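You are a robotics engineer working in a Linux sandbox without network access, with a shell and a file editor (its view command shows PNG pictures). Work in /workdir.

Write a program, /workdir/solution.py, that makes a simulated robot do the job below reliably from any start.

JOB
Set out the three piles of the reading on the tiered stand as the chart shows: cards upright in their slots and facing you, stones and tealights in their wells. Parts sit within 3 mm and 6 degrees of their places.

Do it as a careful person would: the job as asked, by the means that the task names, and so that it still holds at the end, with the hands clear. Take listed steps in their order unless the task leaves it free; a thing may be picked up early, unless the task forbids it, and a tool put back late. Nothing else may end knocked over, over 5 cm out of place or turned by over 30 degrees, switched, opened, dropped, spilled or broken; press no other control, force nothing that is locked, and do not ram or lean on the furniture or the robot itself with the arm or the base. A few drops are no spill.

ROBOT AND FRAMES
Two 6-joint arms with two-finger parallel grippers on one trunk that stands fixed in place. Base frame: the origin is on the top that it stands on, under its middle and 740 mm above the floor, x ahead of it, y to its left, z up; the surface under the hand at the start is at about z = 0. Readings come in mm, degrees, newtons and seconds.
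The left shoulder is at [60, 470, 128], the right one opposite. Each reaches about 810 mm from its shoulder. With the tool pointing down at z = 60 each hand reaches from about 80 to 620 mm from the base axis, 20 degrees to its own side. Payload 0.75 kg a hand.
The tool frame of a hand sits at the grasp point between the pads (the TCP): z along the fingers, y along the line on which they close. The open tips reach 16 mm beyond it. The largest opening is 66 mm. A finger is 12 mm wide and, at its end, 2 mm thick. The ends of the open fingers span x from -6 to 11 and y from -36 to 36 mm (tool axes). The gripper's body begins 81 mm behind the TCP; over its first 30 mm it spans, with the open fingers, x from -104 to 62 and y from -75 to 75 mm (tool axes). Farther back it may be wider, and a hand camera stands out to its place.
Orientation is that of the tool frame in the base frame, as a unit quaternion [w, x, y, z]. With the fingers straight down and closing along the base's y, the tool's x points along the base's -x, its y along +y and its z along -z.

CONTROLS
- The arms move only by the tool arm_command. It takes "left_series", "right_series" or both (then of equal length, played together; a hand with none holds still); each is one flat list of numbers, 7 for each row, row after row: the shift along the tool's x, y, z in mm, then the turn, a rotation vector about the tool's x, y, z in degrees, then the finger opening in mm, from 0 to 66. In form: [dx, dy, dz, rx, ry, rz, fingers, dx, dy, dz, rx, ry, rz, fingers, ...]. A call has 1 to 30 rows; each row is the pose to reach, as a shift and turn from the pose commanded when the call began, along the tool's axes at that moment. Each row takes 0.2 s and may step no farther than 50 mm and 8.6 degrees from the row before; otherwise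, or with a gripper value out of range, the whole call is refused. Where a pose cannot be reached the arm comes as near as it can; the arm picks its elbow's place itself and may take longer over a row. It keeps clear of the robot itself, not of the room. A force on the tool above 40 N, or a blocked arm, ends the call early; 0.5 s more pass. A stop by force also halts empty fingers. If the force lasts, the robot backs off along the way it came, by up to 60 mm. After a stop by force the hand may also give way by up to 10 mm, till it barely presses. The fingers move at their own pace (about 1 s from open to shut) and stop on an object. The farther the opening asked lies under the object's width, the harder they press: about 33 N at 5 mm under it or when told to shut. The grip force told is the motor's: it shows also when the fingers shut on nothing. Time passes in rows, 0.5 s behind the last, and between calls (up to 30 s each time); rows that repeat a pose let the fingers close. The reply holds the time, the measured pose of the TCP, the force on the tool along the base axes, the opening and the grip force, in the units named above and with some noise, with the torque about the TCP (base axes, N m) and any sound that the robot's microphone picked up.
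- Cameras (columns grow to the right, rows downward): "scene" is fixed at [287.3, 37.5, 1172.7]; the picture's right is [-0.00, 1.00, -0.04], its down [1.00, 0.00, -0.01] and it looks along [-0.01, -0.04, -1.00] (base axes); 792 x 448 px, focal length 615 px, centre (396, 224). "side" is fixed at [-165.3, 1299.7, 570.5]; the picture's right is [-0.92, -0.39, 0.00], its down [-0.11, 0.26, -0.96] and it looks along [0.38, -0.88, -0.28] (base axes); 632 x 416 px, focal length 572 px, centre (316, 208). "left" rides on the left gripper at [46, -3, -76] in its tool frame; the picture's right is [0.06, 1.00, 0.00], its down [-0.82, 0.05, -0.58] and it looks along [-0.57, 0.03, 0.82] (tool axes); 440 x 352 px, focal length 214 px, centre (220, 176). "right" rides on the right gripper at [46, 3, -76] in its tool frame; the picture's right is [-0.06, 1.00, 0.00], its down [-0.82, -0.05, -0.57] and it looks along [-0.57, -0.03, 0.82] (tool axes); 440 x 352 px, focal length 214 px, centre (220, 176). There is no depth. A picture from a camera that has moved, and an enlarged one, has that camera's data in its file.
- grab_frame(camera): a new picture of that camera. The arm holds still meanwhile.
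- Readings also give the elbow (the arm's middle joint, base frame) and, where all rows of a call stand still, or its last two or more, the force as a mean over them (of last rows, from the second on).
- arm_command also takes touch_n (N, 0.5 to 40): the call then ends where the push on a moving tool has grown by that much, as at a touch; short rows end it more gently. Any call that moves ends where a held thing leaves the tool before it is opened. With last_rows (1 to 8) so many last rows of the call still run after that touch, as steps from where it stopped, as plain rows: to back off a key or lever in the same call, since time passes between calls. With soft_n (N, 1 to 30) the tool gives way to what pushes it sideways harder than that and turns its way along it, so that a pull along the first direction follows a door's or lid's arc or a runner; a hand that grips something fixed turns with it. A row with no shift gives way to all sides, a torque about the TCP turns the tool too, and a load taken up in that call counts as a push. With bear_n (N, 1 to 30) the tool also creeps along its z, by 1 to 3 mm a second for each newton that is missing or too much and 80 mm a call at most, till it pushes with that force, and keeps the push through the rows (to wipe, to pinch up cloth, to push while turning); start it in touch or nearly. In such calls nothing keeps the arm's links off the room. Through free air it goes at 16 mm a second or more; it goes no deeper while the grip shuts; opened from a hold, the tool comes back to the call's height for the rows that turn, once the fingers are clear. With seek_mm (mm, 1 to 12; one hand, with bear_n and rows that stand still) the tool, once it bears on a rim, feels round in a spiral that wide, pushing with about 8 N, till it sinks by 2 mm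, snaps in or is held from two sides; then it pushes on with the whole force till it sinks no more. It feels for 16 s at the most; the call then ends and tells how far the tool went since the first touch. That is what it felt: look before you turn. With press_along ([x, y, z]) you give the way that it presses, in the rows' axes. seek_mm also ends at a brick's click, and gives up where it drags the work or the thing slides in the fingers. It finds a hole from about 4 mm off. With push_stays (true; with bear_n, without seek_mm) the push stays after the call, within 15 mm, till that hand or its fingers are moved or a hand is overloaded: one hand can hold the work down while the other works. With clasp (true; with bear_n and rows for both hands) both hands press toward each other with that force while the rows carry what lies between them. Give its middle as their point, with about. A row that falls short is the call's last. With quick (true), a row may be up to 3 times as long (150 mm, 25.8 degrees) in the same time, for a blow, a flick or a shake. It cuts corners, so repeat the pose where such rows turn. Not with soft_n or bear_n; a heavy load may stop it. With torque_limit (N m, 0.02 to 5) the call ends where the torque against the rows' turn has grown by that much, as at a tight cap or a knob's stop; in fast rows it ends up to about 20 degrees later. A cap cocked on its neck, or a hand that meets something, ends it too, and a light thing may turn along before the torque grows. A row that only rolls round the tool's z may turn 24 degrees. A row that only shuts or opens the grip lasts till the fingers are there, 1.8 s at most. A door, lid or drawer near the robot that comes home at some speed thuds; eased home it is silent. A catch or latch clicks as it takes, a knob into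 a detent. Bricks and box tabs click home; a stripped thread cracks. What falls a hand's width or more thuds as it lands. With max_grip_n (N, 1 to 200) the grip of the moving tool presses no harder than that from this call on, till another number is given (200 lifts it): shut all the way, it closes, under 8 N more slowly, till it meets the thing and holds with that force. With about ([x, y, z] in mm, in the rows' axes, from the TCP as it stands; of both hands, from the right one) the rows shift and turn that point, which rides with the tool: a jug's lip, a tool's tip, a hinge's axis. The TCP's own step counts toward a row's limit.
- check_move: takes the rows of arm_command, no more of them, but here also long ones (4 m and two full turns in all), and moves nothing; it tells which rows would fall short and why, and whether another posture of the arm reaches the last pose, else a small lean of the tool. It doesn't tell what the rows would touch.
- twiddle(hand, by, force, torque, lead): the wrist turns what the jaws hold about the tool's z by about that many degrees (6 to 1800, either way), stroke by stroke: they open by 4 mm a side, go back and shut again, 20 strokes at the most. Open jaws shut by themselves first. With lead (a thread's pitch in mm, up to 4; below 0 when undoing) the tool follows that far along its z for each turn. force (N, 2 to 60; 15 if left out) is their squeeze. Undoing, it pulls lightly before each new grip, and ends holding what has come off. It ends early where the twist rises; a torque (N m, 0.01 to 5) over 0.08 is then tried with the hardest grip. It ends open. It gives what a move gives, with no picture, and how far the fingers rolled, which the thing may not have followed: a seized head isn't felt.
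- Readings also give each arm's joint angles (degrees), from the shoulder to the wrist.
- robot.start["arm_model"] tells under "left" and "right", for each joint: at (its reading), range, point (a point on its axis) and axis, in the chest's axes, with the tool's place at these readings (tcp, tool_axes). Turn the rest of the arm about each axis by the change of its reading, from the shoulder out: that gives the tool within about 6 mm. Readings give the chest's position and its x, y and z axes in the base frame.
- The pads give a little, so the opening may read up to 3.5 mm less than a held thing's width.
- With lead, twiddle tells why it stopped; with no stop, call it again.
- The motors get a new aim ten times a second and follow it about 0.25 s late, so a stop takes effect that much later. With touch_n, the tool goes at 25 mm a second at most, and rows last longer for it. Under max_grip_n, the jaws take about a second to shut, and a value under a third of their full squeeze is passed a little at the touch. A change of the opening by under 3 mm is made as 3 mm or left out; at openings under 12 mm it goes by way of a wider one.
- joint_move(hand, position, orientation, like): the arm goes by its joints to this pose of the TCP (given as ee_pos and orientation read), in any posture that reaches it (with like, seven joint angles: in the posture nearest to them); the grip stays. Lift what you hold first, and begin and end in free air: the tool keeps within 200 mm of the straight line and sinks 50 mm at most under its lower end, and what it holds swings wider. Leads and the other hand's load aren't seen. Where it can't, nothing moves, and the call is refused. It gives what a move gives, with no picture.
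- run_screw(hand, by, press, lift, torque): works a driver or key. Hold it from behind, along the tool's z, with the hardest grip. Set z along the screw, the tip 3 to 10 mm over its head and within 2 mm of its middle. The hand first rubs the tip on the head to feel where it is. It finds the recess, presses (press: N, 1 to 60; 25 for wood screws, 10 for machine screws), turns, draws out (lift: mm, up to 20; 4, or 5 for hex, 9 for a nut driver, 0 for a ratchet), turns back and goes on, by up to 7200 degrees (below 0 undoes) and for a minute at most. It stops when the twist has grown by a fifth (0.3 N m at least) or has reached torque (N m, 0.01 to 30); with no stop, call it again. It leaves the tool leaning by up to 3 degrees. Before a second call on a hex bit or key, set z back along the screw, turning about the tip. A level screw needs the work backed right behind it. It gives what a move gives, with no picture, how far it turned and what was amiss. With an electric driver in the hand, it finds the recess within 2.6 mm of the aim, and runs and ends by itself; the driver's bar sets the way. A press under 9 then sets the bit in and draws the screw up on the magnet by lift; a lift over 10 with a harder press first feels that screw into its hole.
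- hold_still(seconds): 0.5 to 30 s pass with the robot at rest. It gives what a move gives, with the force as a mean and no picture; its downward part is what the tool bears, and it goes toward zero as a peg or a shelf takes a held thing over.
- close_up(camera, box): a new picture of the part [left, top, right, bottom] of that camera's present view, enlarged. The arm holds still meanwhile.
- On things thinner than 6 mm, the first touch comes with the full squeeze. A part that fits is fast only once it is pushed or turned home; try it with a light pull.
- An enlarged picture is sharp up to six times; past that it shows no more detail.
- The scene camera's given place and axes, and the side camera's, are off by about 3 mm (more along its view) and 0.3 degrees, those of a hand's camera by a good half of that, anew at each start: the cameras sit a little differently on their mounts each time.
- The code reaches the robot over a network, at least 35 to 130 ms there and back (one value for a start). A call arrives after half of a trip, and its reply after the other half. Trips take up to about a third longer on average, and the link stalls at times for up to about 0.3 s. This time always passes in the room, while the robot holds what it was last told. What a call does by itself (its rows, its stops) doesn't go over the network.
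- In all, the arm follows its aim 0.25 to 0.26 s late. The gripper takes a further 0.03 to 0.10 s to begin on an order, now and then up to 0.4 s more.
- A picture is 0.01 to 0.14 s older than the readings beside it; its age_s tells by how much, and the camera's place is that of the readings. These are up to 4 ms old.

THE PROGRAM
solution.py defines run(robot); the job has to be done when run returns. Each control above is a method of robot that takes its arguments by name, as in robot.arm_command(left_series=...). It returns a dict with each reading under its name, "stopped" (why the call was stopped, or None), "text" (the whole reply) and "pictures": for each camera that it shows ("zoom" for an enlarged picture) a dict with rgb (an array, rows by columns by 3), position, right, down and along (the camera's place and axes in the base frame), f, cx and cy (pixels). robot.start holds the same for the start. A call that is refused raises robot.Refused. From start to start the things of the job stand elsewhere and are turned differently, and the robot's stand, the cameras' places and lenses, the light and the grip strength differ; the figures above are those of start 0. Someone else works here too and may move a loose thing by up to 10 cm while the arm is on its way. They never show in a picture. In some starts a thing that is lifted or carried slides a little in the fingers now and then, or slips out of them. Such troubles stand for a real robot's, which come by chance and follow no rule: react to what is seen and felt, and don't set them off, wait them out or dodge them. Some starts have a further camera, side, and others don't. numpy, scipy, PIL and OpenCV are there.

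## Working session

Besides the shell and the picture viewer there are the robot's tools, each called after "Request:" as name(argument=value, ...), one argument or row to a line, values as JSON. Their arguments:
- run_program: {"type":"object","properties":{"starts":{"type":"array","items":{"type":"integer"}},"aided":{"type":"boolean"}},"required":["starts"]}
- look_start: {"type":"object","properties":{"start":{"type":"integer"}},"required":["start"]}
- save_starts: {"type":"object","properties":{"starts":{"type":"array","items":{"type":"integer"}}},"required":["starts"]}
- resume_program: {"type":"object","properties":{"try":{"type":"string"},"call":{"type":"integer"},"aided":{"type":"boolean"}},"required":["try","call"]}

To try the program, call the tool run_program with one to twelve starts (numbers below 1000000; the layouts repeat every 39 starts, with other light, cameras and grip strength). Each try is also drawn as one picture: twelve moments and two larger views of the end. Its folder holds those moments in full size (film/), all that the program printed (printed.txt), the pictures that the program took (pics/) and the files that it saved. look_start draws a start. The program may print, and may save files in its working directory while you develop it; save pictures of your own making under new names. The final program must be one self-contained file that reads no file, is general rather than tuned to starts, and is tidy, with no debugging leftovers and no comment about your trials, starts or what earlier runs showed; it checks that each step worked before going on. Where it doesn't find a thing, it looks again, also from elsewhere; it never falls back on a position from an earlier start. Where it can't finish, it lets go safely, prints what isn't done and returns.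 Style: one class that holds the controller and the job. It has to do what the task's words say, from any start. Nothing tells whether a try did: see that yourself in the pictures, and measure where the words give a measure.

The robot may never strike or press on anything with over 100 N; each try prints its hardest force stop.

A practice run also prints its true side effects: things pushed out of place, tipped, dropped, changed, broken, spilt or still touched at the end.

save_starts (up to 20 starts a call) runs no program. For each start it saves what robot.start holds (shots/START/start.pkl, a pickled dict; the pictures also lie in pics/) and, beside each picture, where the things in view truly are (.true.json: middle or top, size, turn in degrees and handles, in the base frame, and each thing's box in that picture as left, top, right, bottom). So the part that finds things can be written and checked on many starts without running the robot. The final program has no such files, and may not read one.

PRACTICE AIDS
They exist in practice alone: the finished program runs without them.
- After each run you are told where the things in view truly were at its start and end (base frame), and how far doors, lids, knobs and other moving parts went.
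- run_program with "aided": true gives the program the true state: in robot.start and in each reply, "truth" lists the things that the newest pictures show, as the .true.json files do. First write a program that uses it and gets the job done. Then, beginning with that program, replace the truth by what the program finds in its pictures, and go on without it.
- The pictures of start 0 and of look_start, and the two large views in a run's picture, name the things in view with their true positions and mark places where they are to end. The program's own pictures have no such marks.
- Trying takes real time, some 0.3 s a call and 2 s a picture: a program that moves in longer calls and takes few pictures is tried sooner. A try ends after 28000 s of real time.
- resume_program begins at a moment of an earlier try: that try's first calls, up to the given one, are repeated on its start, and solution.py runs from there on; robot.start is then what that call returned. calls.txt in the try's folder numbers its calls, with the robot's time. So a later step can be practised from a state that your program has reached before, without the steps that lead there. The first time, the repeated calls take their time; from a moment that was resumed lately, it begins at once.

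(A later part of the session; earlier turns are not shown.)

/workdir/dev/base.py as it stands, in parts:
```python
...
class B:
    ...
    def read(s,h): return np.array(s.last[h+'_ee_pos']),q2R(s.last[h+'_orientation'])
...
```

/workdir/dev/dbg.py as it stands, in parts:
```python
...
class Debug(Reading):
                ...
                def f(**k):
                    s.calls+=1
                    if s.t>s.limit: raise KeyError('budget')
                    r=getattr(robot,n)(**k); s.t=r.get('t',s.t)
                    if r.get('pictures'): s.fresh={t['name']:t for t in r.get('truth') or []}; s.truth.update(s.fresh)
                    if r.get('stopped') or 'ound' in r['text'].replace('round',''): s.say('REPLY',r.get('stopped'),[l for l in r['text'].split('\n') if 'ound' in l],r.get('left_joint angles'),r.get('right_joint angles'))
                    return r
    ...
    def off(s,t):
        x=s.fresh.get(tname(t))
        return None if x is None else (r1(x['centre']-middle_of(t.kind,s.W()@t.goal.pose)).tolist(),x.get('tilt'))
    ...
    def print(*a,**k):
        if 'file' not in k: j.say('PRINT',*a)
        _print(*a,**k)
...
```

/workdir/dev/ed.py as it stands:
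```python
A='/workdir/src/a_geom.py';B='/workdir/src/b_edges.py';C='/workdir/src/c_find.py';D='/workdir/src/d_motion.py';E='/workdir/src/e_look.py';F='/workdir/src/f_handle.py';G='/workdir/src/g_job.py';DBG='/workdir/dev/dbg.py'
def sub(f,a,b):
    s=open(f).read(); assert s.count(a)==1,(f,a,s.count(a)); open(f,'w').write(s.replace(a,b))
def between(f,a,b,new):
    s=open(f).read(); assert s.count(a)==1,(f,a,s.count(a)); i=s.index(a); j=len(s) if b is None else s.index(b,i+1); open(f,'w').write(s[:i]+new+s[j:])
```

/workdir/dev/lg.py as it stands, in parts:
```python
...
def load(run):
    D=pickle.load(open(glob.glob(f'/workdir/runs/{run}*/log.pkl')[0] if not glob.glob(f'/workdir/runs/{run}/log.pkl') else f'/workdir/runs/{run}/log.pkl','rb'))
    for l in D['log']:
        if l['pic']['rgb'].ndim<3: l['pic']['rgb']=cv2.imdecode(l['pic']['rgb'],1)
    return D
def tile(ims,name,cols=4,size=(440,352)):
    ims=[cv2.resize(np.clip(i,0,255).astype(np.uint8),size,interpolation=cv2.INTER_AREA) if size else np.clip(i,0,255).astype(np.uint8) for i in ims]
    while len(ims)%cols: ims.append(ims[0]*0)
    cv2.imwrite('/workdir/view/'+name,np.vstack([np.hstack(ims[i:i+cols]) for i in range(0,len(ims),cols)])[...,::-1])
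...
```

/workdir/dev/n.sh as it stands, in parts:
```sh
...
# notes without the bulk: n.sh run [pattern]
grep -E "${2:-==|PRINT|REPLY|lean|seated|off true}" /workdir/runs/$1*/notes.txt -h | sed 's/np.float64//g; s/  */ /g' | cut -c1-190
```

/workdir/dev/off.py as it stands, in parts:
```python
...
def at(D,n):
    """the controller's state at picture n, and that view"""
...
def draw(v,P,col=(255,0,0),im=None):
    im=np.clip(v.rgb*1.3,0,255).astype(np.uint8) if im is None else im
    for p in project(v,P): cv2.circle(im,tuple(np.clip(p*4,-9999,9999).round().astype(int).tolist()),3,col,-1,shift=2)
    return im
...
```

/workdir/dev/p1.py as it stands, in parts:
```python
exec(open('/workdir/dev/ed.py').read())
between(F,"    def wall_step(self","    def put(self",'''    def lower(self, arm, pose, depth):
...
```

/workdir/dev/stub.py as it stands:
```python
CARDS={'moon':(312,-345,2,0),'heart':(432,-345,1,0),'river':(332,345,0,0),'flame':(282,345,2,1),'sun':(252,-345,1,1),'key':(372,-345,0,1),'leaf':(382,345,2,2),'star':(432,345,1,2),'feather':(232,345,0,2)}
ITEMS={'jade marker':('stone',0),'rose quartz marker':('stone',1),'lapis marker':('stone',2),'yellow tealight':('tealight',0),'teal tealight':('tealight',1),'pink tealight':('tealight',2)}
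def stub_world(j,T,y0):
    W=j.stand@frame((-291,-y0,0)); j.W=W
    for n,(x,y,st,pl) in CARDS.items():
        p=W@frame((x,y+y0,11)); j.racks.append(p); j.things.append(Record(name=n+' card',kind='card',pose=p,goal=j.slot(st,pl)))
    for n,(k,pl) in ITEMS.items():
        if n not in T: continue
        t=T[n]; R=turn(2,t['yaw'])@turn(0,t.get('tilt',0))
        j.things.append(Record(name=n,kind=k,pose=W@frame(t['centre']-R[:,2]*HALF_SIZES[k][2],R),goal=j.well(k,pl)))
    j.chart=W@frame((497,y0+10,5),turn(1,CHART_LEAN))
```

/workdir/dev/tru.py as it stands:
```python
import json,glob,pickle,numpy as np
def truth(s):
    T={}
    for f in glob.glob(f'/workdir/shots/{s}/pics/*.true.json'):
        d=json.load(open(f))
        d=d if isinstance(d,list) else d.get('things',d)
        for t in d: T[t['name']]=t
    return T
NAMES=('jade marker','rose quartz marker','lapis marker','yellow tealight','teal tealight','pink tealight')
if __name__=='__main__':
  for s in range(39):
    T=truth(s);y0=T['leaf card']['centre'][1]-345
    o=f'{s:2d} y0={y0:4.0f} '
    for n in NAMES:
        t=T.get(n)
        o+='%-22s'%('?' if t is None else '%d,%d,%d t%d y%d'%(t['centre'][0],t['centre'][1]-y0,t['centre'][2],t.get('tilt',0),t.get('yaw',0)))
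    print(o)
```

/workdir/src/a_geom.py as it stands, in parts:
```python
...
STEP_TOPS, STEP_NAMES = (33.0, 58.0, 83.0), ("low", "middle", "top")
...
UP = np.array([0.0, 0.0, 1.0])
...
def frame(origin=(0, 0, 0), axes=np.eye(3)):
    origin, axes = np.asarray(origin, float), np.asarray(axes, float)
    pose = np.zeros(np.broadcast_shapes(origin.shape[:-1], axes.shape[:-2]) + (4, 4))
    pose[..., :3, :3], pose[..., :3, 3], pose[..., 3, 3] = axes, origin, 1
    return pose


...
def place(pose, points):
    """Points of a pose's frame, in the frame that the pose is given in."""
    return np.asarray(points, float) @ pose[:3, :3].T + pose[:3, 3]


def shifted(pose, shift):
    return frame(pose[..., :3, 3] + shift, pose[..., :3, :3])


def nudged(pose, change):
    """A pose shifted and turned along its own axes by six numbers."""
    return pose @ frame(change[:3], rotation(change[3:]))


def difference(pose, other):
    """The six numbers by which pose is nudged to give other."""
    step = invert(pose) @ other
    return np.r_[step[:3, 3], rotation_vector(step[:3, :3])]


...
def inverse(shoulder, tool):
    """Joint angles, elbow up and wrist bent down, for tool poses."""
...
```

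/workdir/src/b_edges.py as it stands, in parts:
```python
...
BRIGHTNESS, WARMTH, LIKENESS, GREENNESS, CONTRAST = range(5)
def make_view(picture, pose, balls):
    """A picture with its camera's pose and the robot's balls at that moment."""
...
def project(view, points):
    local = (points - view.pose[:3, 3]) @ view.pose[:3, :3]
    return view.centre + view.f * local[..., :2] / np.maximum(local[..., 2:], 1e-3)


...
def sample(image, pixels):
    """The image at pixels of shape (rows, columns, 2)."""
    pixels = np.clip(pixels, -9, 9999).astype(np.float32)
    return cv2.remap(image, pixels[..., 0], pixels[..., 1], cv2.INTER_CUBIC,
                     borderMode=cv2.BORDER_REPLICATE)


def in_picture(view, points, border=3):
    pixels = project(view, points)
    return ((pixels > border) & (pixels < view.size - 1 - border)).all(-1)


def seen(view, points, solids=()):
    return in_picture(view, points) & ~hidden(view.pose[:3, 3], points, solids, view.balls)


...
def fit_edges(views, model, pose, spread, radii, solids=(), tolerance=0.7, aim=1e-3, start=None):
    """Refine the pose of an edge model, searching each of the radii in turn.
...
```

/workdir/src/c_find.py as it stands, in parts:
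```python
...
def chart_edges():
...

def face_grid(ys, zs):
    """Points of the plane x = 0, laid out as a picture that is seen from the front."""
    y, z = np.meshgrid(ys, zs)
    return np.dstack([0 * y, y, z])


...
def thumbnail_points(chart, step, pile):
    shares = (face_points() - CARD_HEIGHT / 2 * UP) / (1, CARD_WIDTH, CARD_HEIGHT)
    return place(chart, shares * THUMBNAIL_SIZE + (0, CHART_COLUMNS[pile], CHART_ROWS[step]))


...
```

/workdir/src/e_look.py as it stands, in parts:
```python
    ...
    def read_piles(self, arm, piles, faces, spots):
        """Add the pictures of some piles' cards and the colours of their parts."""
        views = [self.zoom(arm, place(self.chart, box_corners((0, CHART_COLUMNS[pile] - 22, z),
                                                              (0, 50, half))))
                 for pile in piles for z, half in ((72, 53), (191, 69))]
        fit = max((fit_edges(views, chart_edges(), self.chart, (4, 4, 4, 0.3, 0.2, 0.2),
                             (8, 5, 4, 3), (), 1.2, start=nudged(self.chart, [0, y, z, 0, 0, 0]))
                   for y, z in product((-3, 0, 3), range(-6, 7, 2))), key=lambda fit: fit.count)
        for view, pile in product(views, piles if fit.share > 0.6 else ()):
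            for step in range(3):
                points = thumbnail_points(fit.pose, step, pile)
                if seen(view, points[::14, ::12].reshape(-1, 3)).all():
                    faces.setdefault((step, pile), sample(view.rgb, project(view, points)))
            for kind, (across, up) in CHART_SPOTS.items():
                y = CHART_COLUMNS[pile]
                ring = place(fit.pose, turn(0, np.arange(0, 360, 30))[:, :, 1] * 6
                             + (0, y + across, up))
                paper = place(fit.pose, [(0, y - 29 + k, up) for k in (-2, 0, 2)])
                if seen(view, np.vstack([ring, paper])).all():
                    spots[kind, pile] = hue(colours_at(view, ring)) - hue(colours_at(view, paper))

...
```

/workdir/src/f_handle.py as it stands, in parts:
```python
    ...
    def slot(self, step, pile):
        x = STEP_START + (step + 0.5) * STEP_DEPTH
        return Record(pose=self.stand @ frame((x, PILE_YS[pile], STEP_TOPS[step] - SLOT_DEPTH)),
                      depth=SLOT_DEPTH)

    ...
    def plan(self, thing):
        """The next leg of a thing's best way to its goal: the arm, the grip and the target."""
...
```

View /workdir/view/m.png

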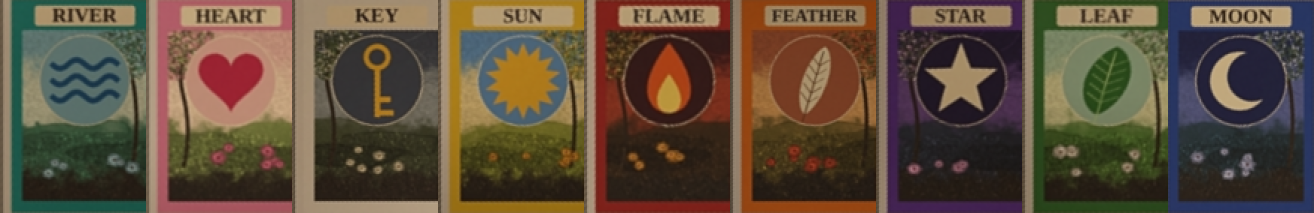

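```bash
cd /workdir && python3 - <<'E'
exec(open('dev/off.py').read())
D=load('022_start17');L=D['log']
views=[make_view(L[i]['pic'],L[i]['pose'],L[i]['balls'].astype(float)) for i in range(11,17)]
chart=L[11]['chart']
for y in (-9,-6,-3,0,3,6,9):
    print(y,[ (lambda f:(int(f.count),*np.round(difference(chart,f.pose)[1:3],1).tolist()))(fit_edges(views, chart_edges(), chart, (4, 4, 4, 0.3, 0.2, 0.2),(8, 5, 4, 3), (), 1.2, start=nudged(chart, [0, y, z, 0, 0, 0]))) for z in (-4,0,4)])
tile([draw(v,place(chart,chart_edges()[:,:3])) for v in views[:4]],'m.png',2,(550,440))
E
```

```text
-9 [(66, -8.1, -3.2), (154, -9.2, -0.3), (94, -8.2, 3.1)]
-6 [(61, -7.4, -3.1), (154, -7.0, -0.2), (101, -7.6, 3.1)]
-3 [(79, -2.9, -3.1), (212, -2.9, -0.4), (129, -2.9, 3.1)]
0 [(211, 0.3, -3.2), (326, 0.2, -0.4), (269, 0.2, 3.1)]
3 [(186, 3.6, -3.1), (323, 3.6, -0.4), (229, 3.6, 3.1)]
6 [(108, 7.9, -3.3), (136, 6.7, -0.2), (200, 8.2, 3.1)]
9 [(170, 8.2, -3.2), (270, 8.2, -0.4), (198, 8.2, 3.1)]
```

View /workdir/view/m.png

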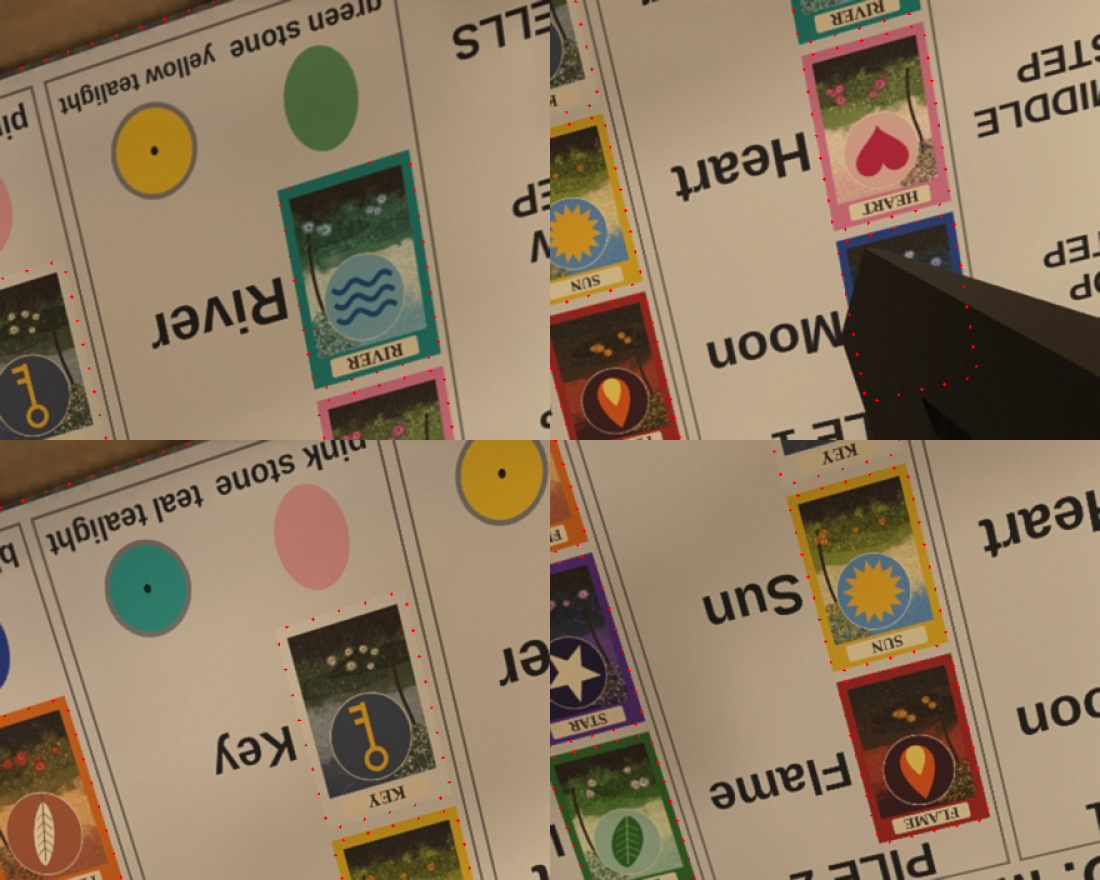

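```bash
cd /workdir && python3 - <<'E'
exec(open('dev/ed.py').read())
sub(C,'''def face_grid(ys, zs):''','''def fit_chart(views, chart):
    """The chart's pose in close views.  Other lines run beside the edges of its little
    cards, so the fit starts where there is most paper around them and least within."""
    edges, scores = chart_edges(), 0.0
    shifts = face_grid(*[np.arange(-7, 7.1, 0.5)] * 2).reshape(-1, 3)
    for view in views:
        shown = edges[seen(view, place(chart, edges[:, :3])) & in_picture(
            view, place(chart, edges[:, :3]), 20)]
        for inward, weight in ((-1.5, 1.0), (1.5, -0.5)) if len(shown) else ():
            points = place(chart, shifts[:, None] + shown[:, :3] + inward * shown[:, 6:9])
            scores += weight * sample(view.tones[..., BRIGHTNESS], project(view, points)).sum(1)
    return fit_edges(views, edges, chart, (4, 4, 4, 0.3, 0.2, 0.2), (4, 3, 3), tolerance=1.2,
                     start=chart @ frame(shifts[np.argmax(scores)]))


def face_grid(ys, zs):''')
between(E,'''        fit = max((fit_edges(views, chart_edges(), self.chart, (4, 4, 4, 0.3, 0.2, 0.2),''','''        for view, pile in product(views, piles if''','''        fit = fit_chart(views, self.chart)
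''')
E
cat > dev/t31.py <<'E'
exec(open('/workdir/dev/off.py').read())
ref={t['name']:t['face'] for t in load('022_start15')['things'] if t['kind']=='card'}
for d in sorted(glob.glob(f'/workdir/runs/02[012]*/log.pkl')):
    D=load(d.split('/')[-2]); L=D['log']
    idx=[i for i,l in enumerate(L) if l['camera']!='scene' and l['pic']['f']>400 and not l['things']][:6]
    if len(idx)<6: continue
    views=[make_view(L[i]['pic'],L[i]['pose'],L[i]['balls'].astype(float)) for i in idx]
    chart=L[idx[0]]['chart']; t=time.time(); f=fit_chart(views,chart); t=time.time()-t
    out=[]
    for pile in range(3):
      for step in range(3):
        for v in views:
            P=thumbnail_points(f.pose,step,pile)
            if seen(v,P[::14,::12].reshape(-1,3)).all():
                face=sample(v.rgb,project(v,P)); r=ref[f"the {STEP_NAMES[step]} card of pile {pile + 1}"]
                (dx,dy),_=cv2.phaseCorrelate(np.log(face.mean(2).clip(0)+8).astype(np.float32),np.log(r.mean(2).clip(0)+8).astype(np.float32),cv2.createHanningWindow((97,142),cv2.CV_32F))
                out.append((dx,dy)); break
    out=np.array(out)
    print(d.split('/')[-2],f'{f.share:.2f}',difference(chart,f.pose)[1:3].round(1),len(out),'mean',out.mean(0).round(1),'max',np.abs(out).max(0).round(1),round(t,2))
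E
python3 dev/t31.py
```

```text
020_start1 0.85 [ 0.2 -1.1] 9 mean [-0.  0.] max [0.2 0.4] 0.07
020_start10 0.88 [ 0.3 -0.4] 5 mean [-0.1  0. ] max [0.1 0.1] 0.07
020_start3 0.83 [ 0.3 -0.5] 7 mean [-0.  0.] max [0.1 0.1] 0.07
020_start5 0.83 [ 0.2 -0.3] 8 mean [-0.   0.1] max [0.1 0.3] 0.08
020_start6 0.88 [-0.1 -0.5] 5 mean [0. 0.] max [0.1 0.1] 0.05
020_start8 0.89 [ 0.1 -0.9] 7 mean [-0.  0.] max [0.2 0.2] 0.07
020_start9 0.86 [-1.3 -1.3] 7 mean [0.1 0. ] max [1.  0.1] 0.06
021_start1 0.84 [ 0.1 -0.4] 9 mean [0. 0.] max [0.2 0.3] 0.08
021_start2 0.79 [ 0.9 -3.4] 9 mean [0.  0.3] max [0.2 2. ] 0.07
021_start22 0.84 [-0.1 -1.1] 9 mean [-0.  0.] max [0.1 0.2] 0.09
021_start3 0.82 [ 0.3 -0.5] 7 mean [-0.  0.] max [0.2 0.1] 0.07
021_start5 0.81 [ 0.3 -0.5] 8 mean [-0.   0.1] max [0.1 0.4] 0.07
021_start6 0.87 [-0.  -0.5] 5 mean [0. 0.] max [0.1 0.1] 0.07
021_start8 0.88 [-0.1 -0.6] 7 mean [-0.  0.] max [0.2 0.2] 0.08
021_start9 0.89 [-0.  -0.4] 7 mean [-0. -0.] max [0.2 0.2] 0.05
022_start11 0.88 [-0.2 -0.5] 6 mean [-0. -0.] max [0.1 0.3] 0.07
022_start12 0.88 [ 0.1 -0.6] 5 mean [-0.1 -0. ] max [0.1 0.3] 0.06
022_start14 0.89 [-0.4 -1.1] 7 mean [-0.  0.] max [0.2 0.2] 0.05
022_start15 0.88 [ 0.  -0.5] 5 mean [-0. -0.] max [0. 0.] 0.06
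022_start16 0.87 [ 0.2 -0.5] 5 mean [-0.1  0. ] max [0.1 0.1] 0.07
022_start17 0.84 [ 0.2 -0.4] 7 mean [-0.  0.] max [0.1 0.1] 0.08
022_start19 0.85 [ 0.4 -0.7] 8 mean [-0.   0.1] max [0.2 0.4] 0.07
022_start2 0.78 [ 0.7 -1.5] 9 mean [0. 0.] max [0.2 0.9] 0.06
022_start25 0.89 [-0.1 -0.6] 6 mean [-0.  0.] max [0.2 0.2] 0.06
022_start26 0.85 [-0.1 -0.6] 8 mean [-0.  0.] max [0.2 0.1] 0.07
```

```bash
cd /workdir && grep -E 'sun card|PRINT|REPLY' runs/022_start11/notes.txt | sed 's/np.float64//g; s/  */ /g' | grep -v 'fit card' | cut -c1-170; echo; grep -E '==|PRINT|toss' runs/022_start11/notes.txt | sed 's/np.float64//g; s/  */ /g' | tail -32 | cut -c1-120;  echo ---25; sed 's/np.float64//g; s/  */ /g' runs/022_start25/notes.txt | awk '/== plan leaf/{f=1} f' | grep -v 'no way to set' | cut -c1-170 | head -40
```

```text
[507 t=846 p121] == plan sun card right 0.5 goal z [0.0, 0.34, -0.94] at [ 258.8 -347.1 82. ] off [ -75.4 -345.5 -31. ]
[540 t=899 p127] == DONE sun card [-0.8 -0.2 0.1] true ([-0.7, -1.1, 0.0], 1)
[692 t=1143 p160] == NO PLAN sun card [ 6.2 -1.7 -0.3] true ([5.4, -1.4, 0.0], 5)
[740 t=1329 p168] == NO PLAN sun card [ 6.2 -1.7 -0.3] true ([5.5, -1.3, 0.0], 5)
[784 t=1546 p183] == NO PLAN sun card [ 6.2 -1.7 -0.3] true ([5.5, -1.2, 0.0], 5)
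[825 t=1639 p198] == NO PLAN sun card [ 6.2 -1.7 -0.3] true ([5.5, -1.3, 0.0], 5)
[865 t=1735 p213] PRINT Not done: the middle card of pile 2

[784 t=1546 p183] == DONE flame card [-0.3 0.5 -0. ] true ([-0.5, 1.7, 0.0], 1)
[784 t=1546 p183] == NO PLAN sun card [ 6.2 -1.7 -0.3] true ([5.5, -1.2, 0.0], 5)
[792 t=1561 p186] == DONE rose quartz marker [-0.1 -0.2 1.1] true ([0.1, -1.2, 0.1], 0)
[792 t=1561 p186] == DONE yellow tealight [0.4 1. 1.4] true ([0.2, 0.7, 0.6], 0)
[792 t=1561 p186] == DONE teal tealight [0.9 1.7 0.7] true ([0.1, -0.3, 0.5], 0)
[797 t=1574 p188] == DONE lapis marker [-0.4 -0.3 0.3] true ([0.1, -0.2, -0.0], 0)
[802 t=1586 p190] == DONE jade marker [-1. 0.5 1.3] true ([-0.8, -0.2, 0.2], 0)
[802 t=1586 p190] == DONE pink tealight [0.4 0.8 0.9] true ([0.1, 0.7, 0.4], 0)
[805 t=1593 p191] == DONE leaf card [ 0.8 0.3 -0.1] true ([-0.6, 0.7, -0.1], 0)
[808 t=1600 p192] == DONE moon card [ 0.9 1.6 -0.1] true ([-0.5, 1.7, 0.1], 0)
[811 t=1607 p193] == DONE star card [ 0.8 -1.2 0.1] true ([-0.6, -0.3, -0.1], 0)
[814 t=1614 p194] == DONE heart card [ 0.7 1.1 -0. ] true ([-0.5, 0.7, 0.1], 0)
[817 t=1621 p195] == DONE feather card [1.1 1. 0. ] true ([-0.6, 1.8, -0.1], 0)
[819 t=1623 p196] == DONE key card [ 0.6 1. -0.3] true ([-0.6, 1.8, 0.0], 0)
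[822 t=1631 p197] == DONE river card [ 0.1 -0.4 -0.1] true ([-0.5, -0.2, 0.1], 0)
[825 t=1639 p198] == DONE flame card [-0.8 0.3 -0.1] true ([-0.5, 1.7, 0.0], 1)
[825 t=1639 p198] == NO PLAN sun card [ 6.2 -1.7 -0.3] true ([5.5, -1.3, 0.0], 5)
[831 t=1652 p201] == DONE rose quartz marker [-0.1 -0.3 1.3] true ([0.2, -1.1, 0.1], 0)
[831 t=1652 p201] == DONE yellow tealight [0.2 0.8 1.4] true ([0.2, 0.8, 0.7], 0)
[831 t=1652 p201] == DONE teal tealight [1. 1.6 0.9] true ([0.1, -0.2, 0.5], 0)
[836 t=1664 p203] == DONE lapis marker [-0.3 -0.2 0.1] true ([0.1, -0.2, -0.0], 0)
[841 t=1676 p205] == DONE jade marker [-0.4 0.5 1.7] true ([-0.8, -0.1, 0.2], 0)
[841 t=1676 p205] == DONE pink tealight [0.3 1. 0.7] true ([0.1, 0.8, 0.4], 0)
[844 t=1684 p206] == DONE leaf card [ 1. 0.1 -0.1] true ([-0.6, 0.7, -0.1], 0)
[847 t=1690 p207] == DONE moon card [ 0.8 1.8 -0.3] true ([-0.5, 1.7, 0.1], 0)
[850 t=1697 p208] == DONE star card [ 0.6 -1. -0.1] true ([-0.6, -0.3, -0.1], 0)
[853 t=1704 p209] == DONE heart card [ 0.6 1.3 -0.1] true ([-0.5, 0.7, 0.1], 0)
[856 t=1712 p210] == DONE feather card [ 0.9 1. -0.1] true ([-0.6, 1.8, -0.1], 0)
[858 t=1714 p211] == DONE key card [ 0.7 1. -0.3] true ([-0.5, 1.8, 0.0], 0)
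[861 t=1722 p212] == DONE river card [ 0.3 -0.1 0.1] true ([-0.5, -0.2, 0.2], 0)
[864 t=1730 p213] == DONE flame card [-0.8 0.3 -0.1] true ([-0.5, 1.7, 0.0], 1)
[865 t=1735 p213] PRINT Not done: the middle card of pile 2
---25
[300 t=484 p88] == plan leaf card left 5.7 goal z [0.0, -0.77, -0.64] at [381.5 300.1 82. ] off [ 11.3 463.5 -56. ]
[303 t=490 p89] fit card leaf card left 211 0.74 err [ 2.2 -0.8 0.5] tilt 0.3/0
[303 t=490 p89] fit card leaf card left 205 0.72 err [ 2.4 -0.7 0.2] tilt 0.1/0
[308 t=501 p89] shut 0.0 31.4 idle 23.4
[311 t=504 p90] scene 350 0.75 [0.03, -0.18, 0.01]
[314 t=511 p91] fit card leaf card right 325 0.85 err [-0.5 -0.2 2.4] tilt 2.1/2
[314 t=511 p91] gauged foot-goal [ 8.1 466.7 -8.7 0.8 2. ] sq 31.6
[316 t=513 p92] fit card leaf card right 333 0.87 err [-0. -0.6 2.4] tilt 2.1/2
[316 t=513 p92] gauged foot-goal [ 11.6 466.1 -28.6 0.6 2. ] sq 31.2
[330 t=528 p92] seated 21.0/0.7 18.2/1.5 15.1/1.8 11.4/1.7 7.8/1.4 4.4/1.6 2.3/3.6 2.2/7.0 [ 10.9 463.3 -53.6 0. 2.6] pad 16.8
[336 t=533 p93] fit card leaf card right 286 0.79 err [0.2 0.3 2.1] tilt 1.0/1
[336 t=533 p93] fit card leaf card right 289 0.81 err [1.1 1.8 0.8] tilt 0.8/1
[336 t=533 p93] toss 12.0 tip -2.5 w 17.7 lean -0.8 true ([10.0, 463.2, -56.0], 1)
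[338 t=535 p94] fit card leaf card right 293 0.8 err [0. 0.2 2.1] tilt 1.1/1
[338 t=535 p94] fit card leaf card right 292 0.81 err [0.7 1.2 1.2] tilt 0.9/1
[338 t=535 p94] off true ([10.0, 463.2, -56.0], 1)
[338 t=535 p94] == plan leaf card left 5.8 goal z [0.02, -0.77, -0.64] at [381. 300.9 83.2] off [ 10.8 464.4 -54.7]
[341 t=546 p95] fit card leaf card left 215 0.81 err [ 0.7 -1. 0.5] tilt 1.0/1
[341 t=546 p95] fit card leaf card left 206 0.77 err [ 0.6 -0.9 0.9] tilt 1.0/1
[344 t=554 p95] shut 0.1 31.9 idle 23.4
[347 t=557 p96] scene 349 0.75 [0.03, -0.21, 0.01]
[350 t=564 p97] fit card leaf card right 327 0.85 err [-0.5 -0.5 1.2] tilt 2.2/2
[350 t=564 p97] gauged foot-goal [ 7.9 466.2 -9.8 0.5 2.2] sq 31.8
[352 t=566 p98] fit card leaf card right 323 0.84 err [ 0.5 -0.5 2. ] tilt 2.0/2
[352 t=566 p98] gauged foot-goal [ 12.1 465.2 -28.1 0.6 2. ] sq 31.7
[366 t=581 p98] seated 21.5/2.4 17.5/1.9 13.9/1.8 10.8/2.0 7.6/2.5 3.4/1.9 2.0/3.3 1.9/6.7 [ 11.2 462.9 -54.1 -0. 2.4] pad 16.6
[372 t=587 p99] fit card leaf card right 276 0.77 err [ 0.8 -0.2 1.5] tilt 0.9/1
[372 t=587 p99] fit card leaf card right 270 0.76 err [1.5 0.9 0.6] tilt 0.7/1
[372 t=587 p99] toss 12.0 tip -2.0 w 18.0 lean -0.7 true ([9.0, 463.2, -56.0], 1)
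[374 t=589 p100] fit card leaf card right 287 0.78 err [ 0.6 -0.5 1.9] tilt 1.1/1
[374 t=589 p100] fit card leaf card right 285 0.79 err [1.3 0.6 1. ] tilt 0.8/1
[374 t=589 p100] off true ([9.0, 463.2, -56.0], 1)
[374 t=589 p100] == plan leaf card left 5.8 goal z [0.01, -0.77, -0.64] at [380.5 300.2 83. ] off [ 10.4 463.8 -55. ]
[377 t=600 p101] fit card leaf card left 206 0.76 err [ 2.3 -1.4 0.6] tilt 1.1/1
[377 t=600 p101] fit card leaf card left 201 0.74 err [ 2.2 -1.2 0.8] tilt 1.1/1
[381 t=610 p101] shut 0.1 32.0 idle 23.4
[384 t=613 p102] scene 351 0.75 [0.02, -0.17, 0.02]
[387 t=620 p103] fit card leaf card right 328 0.85 err [-0. -1.1 2.1] tilt 2.0/2
[387 t=620 p103] gauged foot-goal [ 8.6 466.7 -8.9 0.6 1.9] sq 31.1
[389 t=622 p104] fit card leaf card right 328 0.85 err [-0. -0.7 2.5] tilt 2.0/2
```

```bash
cd /workdir && grep -l "left the tool" runs/*/notes.txt; for f in $(grep -l "left the tool" runs/*/notes.txt); do echo "## $f"; grep -B4 -A2 "left the tool" $f | grep -vE 'fit |steady' | sed 's/np.float64//g; s/  */ /g' | cut -c1-200 | head -9; done; ls runs/022_start17; tail -5 runs/022_start17/calls.txt | cut -c1-200
```

```text
runs/019_start0/notes.txt
runs/019_start7/notes.txt
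runs/021_start22/notes.txt
runs/022_start17/notes.txt
## runs/019_start0/notes.txt
[276 t=495 p77] == plan lapis marker left 0.4 goal z [-0.25, 0.06, -0.97] at [506.1 351.3 21. ] off [279.8 434.6 -19. ]
[280 t=502 p78] shut 26.8 32.8 idle 23.2
[283 t=508 p78] REPLY stopped in row 7 (left hand): the held thing left the tool; the commanded pose is now the measured one [] [28.9, 25.2, 0.0, 64.1, -0.3, 79.5, 20.8] [8.2, -28.1, 0.0, 105.9, -1.7,
[283 t=508 p78] ANCHOR left [0. 0. 0. 0. 0. 0.]
[286 t=512 p78] PRINT the left arm was stopped in row 7 (left hand): the held thing left the tool; the commanded pose is now the measured one
[290 t=519 p80] == plan lapis marker left 5.4 goal z [-0.5, -0.34, -0.79] at [544.7 318.4 14.5] off [318.4 401.7 -25.5]
## runs/019_start7/notes.txt
[397 t=693 p105] shut 0.0 27.3 idle 22.8
[400 t=699 p105] REPLY stopped in row 9 (right hand): the held thing left the tool; the commanded pose is now the measured one [] [7.0, -27.8, 0.0, 105.2, -1.0, 99.9, 5.8] [19.3, 9.8, 0.0, 83.1, 33.9,
[400 t=699 p105] ANCHOR right [0. 0. 0. 0. 0. 0.]
[403 t=703 p105] PRINT the right arm was stopped in row 9 (right hand): the held thing left the tool; the commanded pose is now the measured one
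## runs/021_start22/notes.txt
[137 t=228 p38] shut 0.0 32.2 idle 25.8
[140 t=236 p38] REPLY stopped in row 21 (right hand): the held thing left the tool; the commanded pose is now the measured one [] [8.4, -28.1, 0.0, 105.0, -2.9, 102.6, 4.1] [18.3, -17.7, 0.0, 128.4, 5
[140 t=236 p38] ANCHOR right [0. 0. 0. 0. 0. 0.]
[143 t=240 p38] PRINT feather card the right arm was stopped in row 21 (right hand): the held thing left the tool; the commanded pose is now the measured one
[146 t=245 p40] PRINT lies {'centre': [303.0, -164.0, 60.0], 'yaw': -86.0, 'tilt': 64} call 146
[146 t=245 p40] == plan flame card left 3.0 goal z [0.0, -0.77, -0.64] at [286.9 246.2 81.9] off [-89.4 345.6 -56.1]
## runs/022_start17/notes.txt
[1331 t=1559 p197] shut 0.0 33.7 idle 24.9
[1334 t=1562 p198] scene 395 0.93 [0.11, -0.57, -0.01]
[1335 t=1568 p198] REPLY stopped in row 18 (left hand): the held thing left the tool; the commanded pose is now the measured one [] [45.4, 28.7, 0.0, 53.4, 38.9, 62.5, -49.9] [7.9, -28.3, 0.0, 105.5, 
[1335 t=1568 p198] ANCHOR left [0. 0. 0. 0. 0. 0.]
[1336 t=1568 p198] LOST leaf card tool [406.9 -38.4 270.1]
[1338 t=1572 p198] PRINT the left arm was stopped in row 18 (left hand): the held thing left the tool; the commanded pose is now the measured one
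calls.txt
film
film.png
log.pkl
notes.txt
pics
printed.txt
solution.py
1853 2097.1 s arm_command
1854 2098.3 s arm_command
1855 2098.4 s grab_frame
1856 2099.6 s arm_command
1857 2100.7 s arm_command
```

View /workdir/start0/pics/000_side.png

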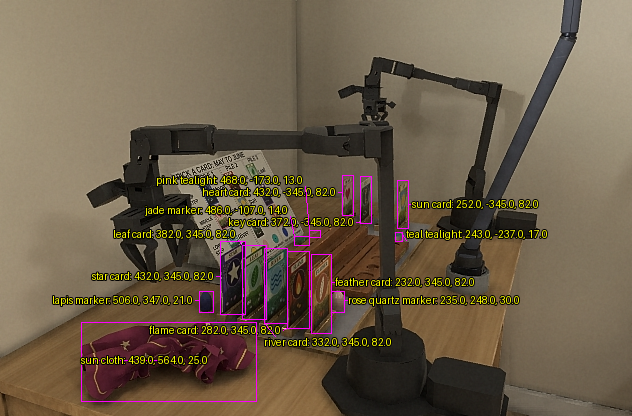

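View /workdir/start0/pics/000_scene.png

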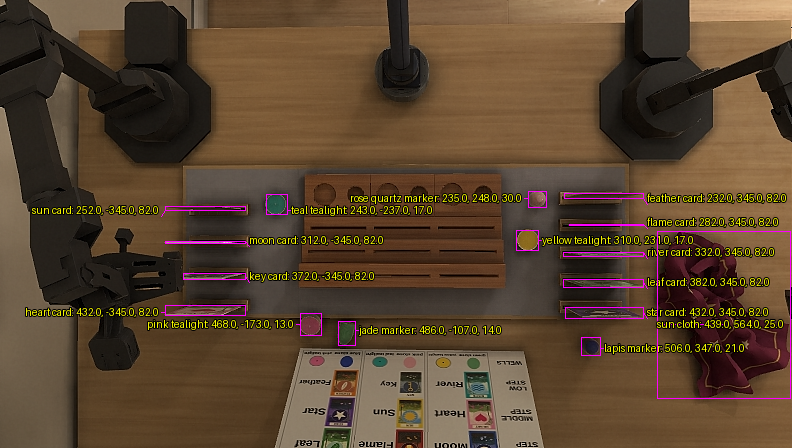

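```bash
cd /workdir && python3 - <<'E'
exec(open('dev/off.py').read())
D=load('022_start25')
j,v=at(D,89)
t=next(t for t in j.things if 'top card of pile 3' in t.name)
t.goal=j.slot(2,2)
leg=j.plan(t); arm=leg.arm
print(leg.cost)
for dz in (6,6+13,44):
    q=inverse(arm.shoulder,shifted(t.goal.pose@leg.grip,dz*UP)); print(q)
j2,v=at(D,91)
print(difference(leg.grip,j2.arms[0].grip))
print(inverse(arm.shoulder,shifted(t.goal.pose@j2.arms[0].grip,44*UP)))
E
```

```text
5.657806210587323
[ -56.19   42.12   43.07  -31.54   54.53 -137.1 ]
[ -56.19   42.65   39.6   -30.51   57.05 -138.93]
[ -56.19   44.9    30.57  -28.58   62.95 -142.79]
[ 0.73 -0.   -0.34 -0.   -0.33 -0.  ]
[ -56.25   45.6    28.91  -28.09   64.03 -143.45]
```

```bash
cd /workdir && cat > dev/t32.py <<'E'
import re,glob,sys,numpy as np
R=[]
for run in sys.argv[1:]:
  for f in sorted(glob.glob(f'/workdir/runs/{run}*/notes.txt')):
    plan=seat=None
    for l in open(f):
        if '== plan' in l: plan=l.split('== plan ')[1].split()
        m=re.search(r'seated .*\[(.*)\] pad (\S+)',l)
        if m: seat=[float(x) for x in m.group(1).split()]+[float(m.group(2))]
        m=re.search(r'toss (\S+) tip (\S+) w (\S+) lean (\S+) true \(\[(\S+), (\S+), (\S+)\], (\S+)\)',l)
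        if m and abs(float(m.group(6)))<10: R.append((f.split('/')[-2],plan[0],plan[2],*map(float,m.groups()),*seat))
A=np.array([r[3:] for r in R]); first=A[:,0]==12
print(len(A),first.sum())
for lo,hi in ((-6,-3.6),(-3.6,-3.1),(-3.1,-2.6),(-2.6,-2.1),(-2.1,0)):
    s=first&(A[:,1]>=lo)&(A[:,1]<hi); L=A[s,3]
    print(lo,hi,s.sum(),'over',(L<=-0.35).sum(),'under',(L>=0.9).sum())
for r in R:
    if not -0.35<r[6]<0.9 or r[3]!=12: print(r[0][4:],*r[1:3],'w',r[3],'tip',r[4],'lean',r[6],'true',r[7],r[10],'seat',r[11],r[15],r[16])
E
python3 dev/t32.py 022
```

```text
135 134
-6 -3.6 22 over 6 under 0
-3.6 -3.1 36 over 10 under 1
-3.1 -2.6 34 over 9 under 0
-2.6 -2.1 23 over 8 under 0
-2.1 0 19 over 3 under 1
start11 moon right w 12.0 tip -2.3 lean -0.6 true -1.0 1.0 seat -0.9 2.9 5.5
start11 key right w 12.0 tip -3.0 lean -0.7 true -0.7 1.0 seat 0.3 2.4 5.6
start12 feather left w 12.0 tip -2.2 lean -0.7 true -0.9 1.0 seat -0.5 2.7 5.6
start12 key right w 12.0 tip -3.3 lean -2.7 true -2.7 3.0 seat -1.0 2.6 4.8
start12 key left w 12.0 tip -2.6 lean -3.9 true -4.8 4.0 seat 1.2 2.0 5.8
start12 key left w 12.0 tip -3.6 lean -1.1 true -1.8 1.0 seat 2.4 2.3 7.6
start12 key left w 12.0 tip -3.9 lean -2.4 true -2.8 3.0 seat -1.5 2.3 3.8
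start14 moon right w 12.0 tip -2.6 lean -0.9 true -2.1 1.0 seat -0.6 2.8 5.6
start14 leaf left w 12.0 tip -2.5 lean -1.2 true -2.0 1.0 seat -0.8 3.1 6.1
start14 star left w 12.0 tip -3.6 lean -1.4 true -2.0 1.0 seat -1.2 2.7 4.8
start14 flame left w 12.0 tip -4.9 lean -0.9 true -1.8 1.0 seat 0.2 2.8 6.5
start16 moon right w 12.0 tip -2.9 lean -0.8 true -1.0 1.0 seat -1.2 2.7 4.7
start16 leaf left w 12.0 tip -1.8 lean -0.9 true -1.0 1.0 seat 0.6 3.0 7.3
start16 leaf right w 12.0 tip -2.1 lean -0.4 true -0.9 1.0 seat -0.8 2.0 3.6
start16 feather left w 12.0 tip -2.9 lean -0.6 true -0.8 1.0 seat 0.7 2.7 6.6
start16 flame left w 12.0 tip -3.4 lean -0.9 true -1.6 1.0 seat 0.4 2.4 5.8
start16 key right w 12.0 tip -3.3 lean -0.4 true -0.4 0.0 seat 0.2 2.6 5.9
start16 key left w 12.0 tip -3.6 lean -2.0 true -2.2 3.0 seat 2.8 1.8 6.8
start16 key left w 12.0 tip -2.9 lean -1.2 true -2.1 2.0 seat 3.6 2.3 8.7
start16 key left w 12.0 tip -3.5 lean -0.4 true -0.1 1.0 seat 2.7 2.2 7.7
start16 key left w 12.0 tip -2.8 lean -0.5 true -1.2 1.0 seat 1.1 2.4 6.6
start16 key left w 12.0 tip -3.7 lean -1.9 true -2.1 3.0 seat 2.9 2.5 8.4
start16 river left w 12.0 tip -3.2 lean 0.9 true 0.5 0.0 seat 1.3 1.9 5.6
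start16 key left w 12.0 tip -1.0 lean 1.1 true 1.0 0.0 seat 2.0 2.4 7.4
start16 key left w 9.5 tip -1.2 lean 0.8 true 1.0 0.0 seat 2.0 2.4 7.4
start19 moon right w 12.0 tip -4.3 lean -0.6 true -1.0 1.0 seat -1.9 2.8 4.3
start19 key right w 12.0 tip -3.3 lean -0.5 true -0.8 1.0 seat -1.2 2.6 4.7
start19 river left w 12.0 tip -3.0 lean -1.3 true -1.9 2.0 seat -0.2 2.2 4.8
start2 heart right w 12.0 tip -3.1 lean -0.6 true -0.8 1.0 seat -0.6 2.5 5.1
start2 feather left w 12.0 tip -4.1 lean -0.8 true -1.3 1.0 seat -0.3 2.6 5.6
start2 flame left w 12.0 tip -2.0 lean -1.0 true -1.2 1.0 seat -1.5 2.4 3.8
start2 sun right w 12.0 tip -2.9 lean -3.0 true -4.5 3.0 seat -1.4 2.3 3.7
start2 key right w 12.0 tip -3.7 lean -0.4 true -1.9 0.0 seat -0.4 2.4 4.9
start2 river left w 12.0 tip -2.3 lean -0.4 true -2.4 0.0 seat -1.8 2.2 3.2
start2 river left w 12.0 tip -3.4 lean -0.5 true -2.7 0.0 seat -2.6 2.0 1.9
start2 river left w 12.0 tip -2.2 lean -0.6 true -2.7 0.0 seat -2.2 1.8 1.9
start25 sun right w 12.0 tip -2.6 lean -0.5 true -0.8 1.0 seat 0.3 2.2 5.2
start25 key right w 12.0 tip -3.3 lean -0.4 true -0.8 1.0 seat 1.5 1.9 5.7
start26 sun right w 12.0 tip -2.8 lean -0.4 true -0.7 1.0 seat 0.3 1.7 4.1
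```

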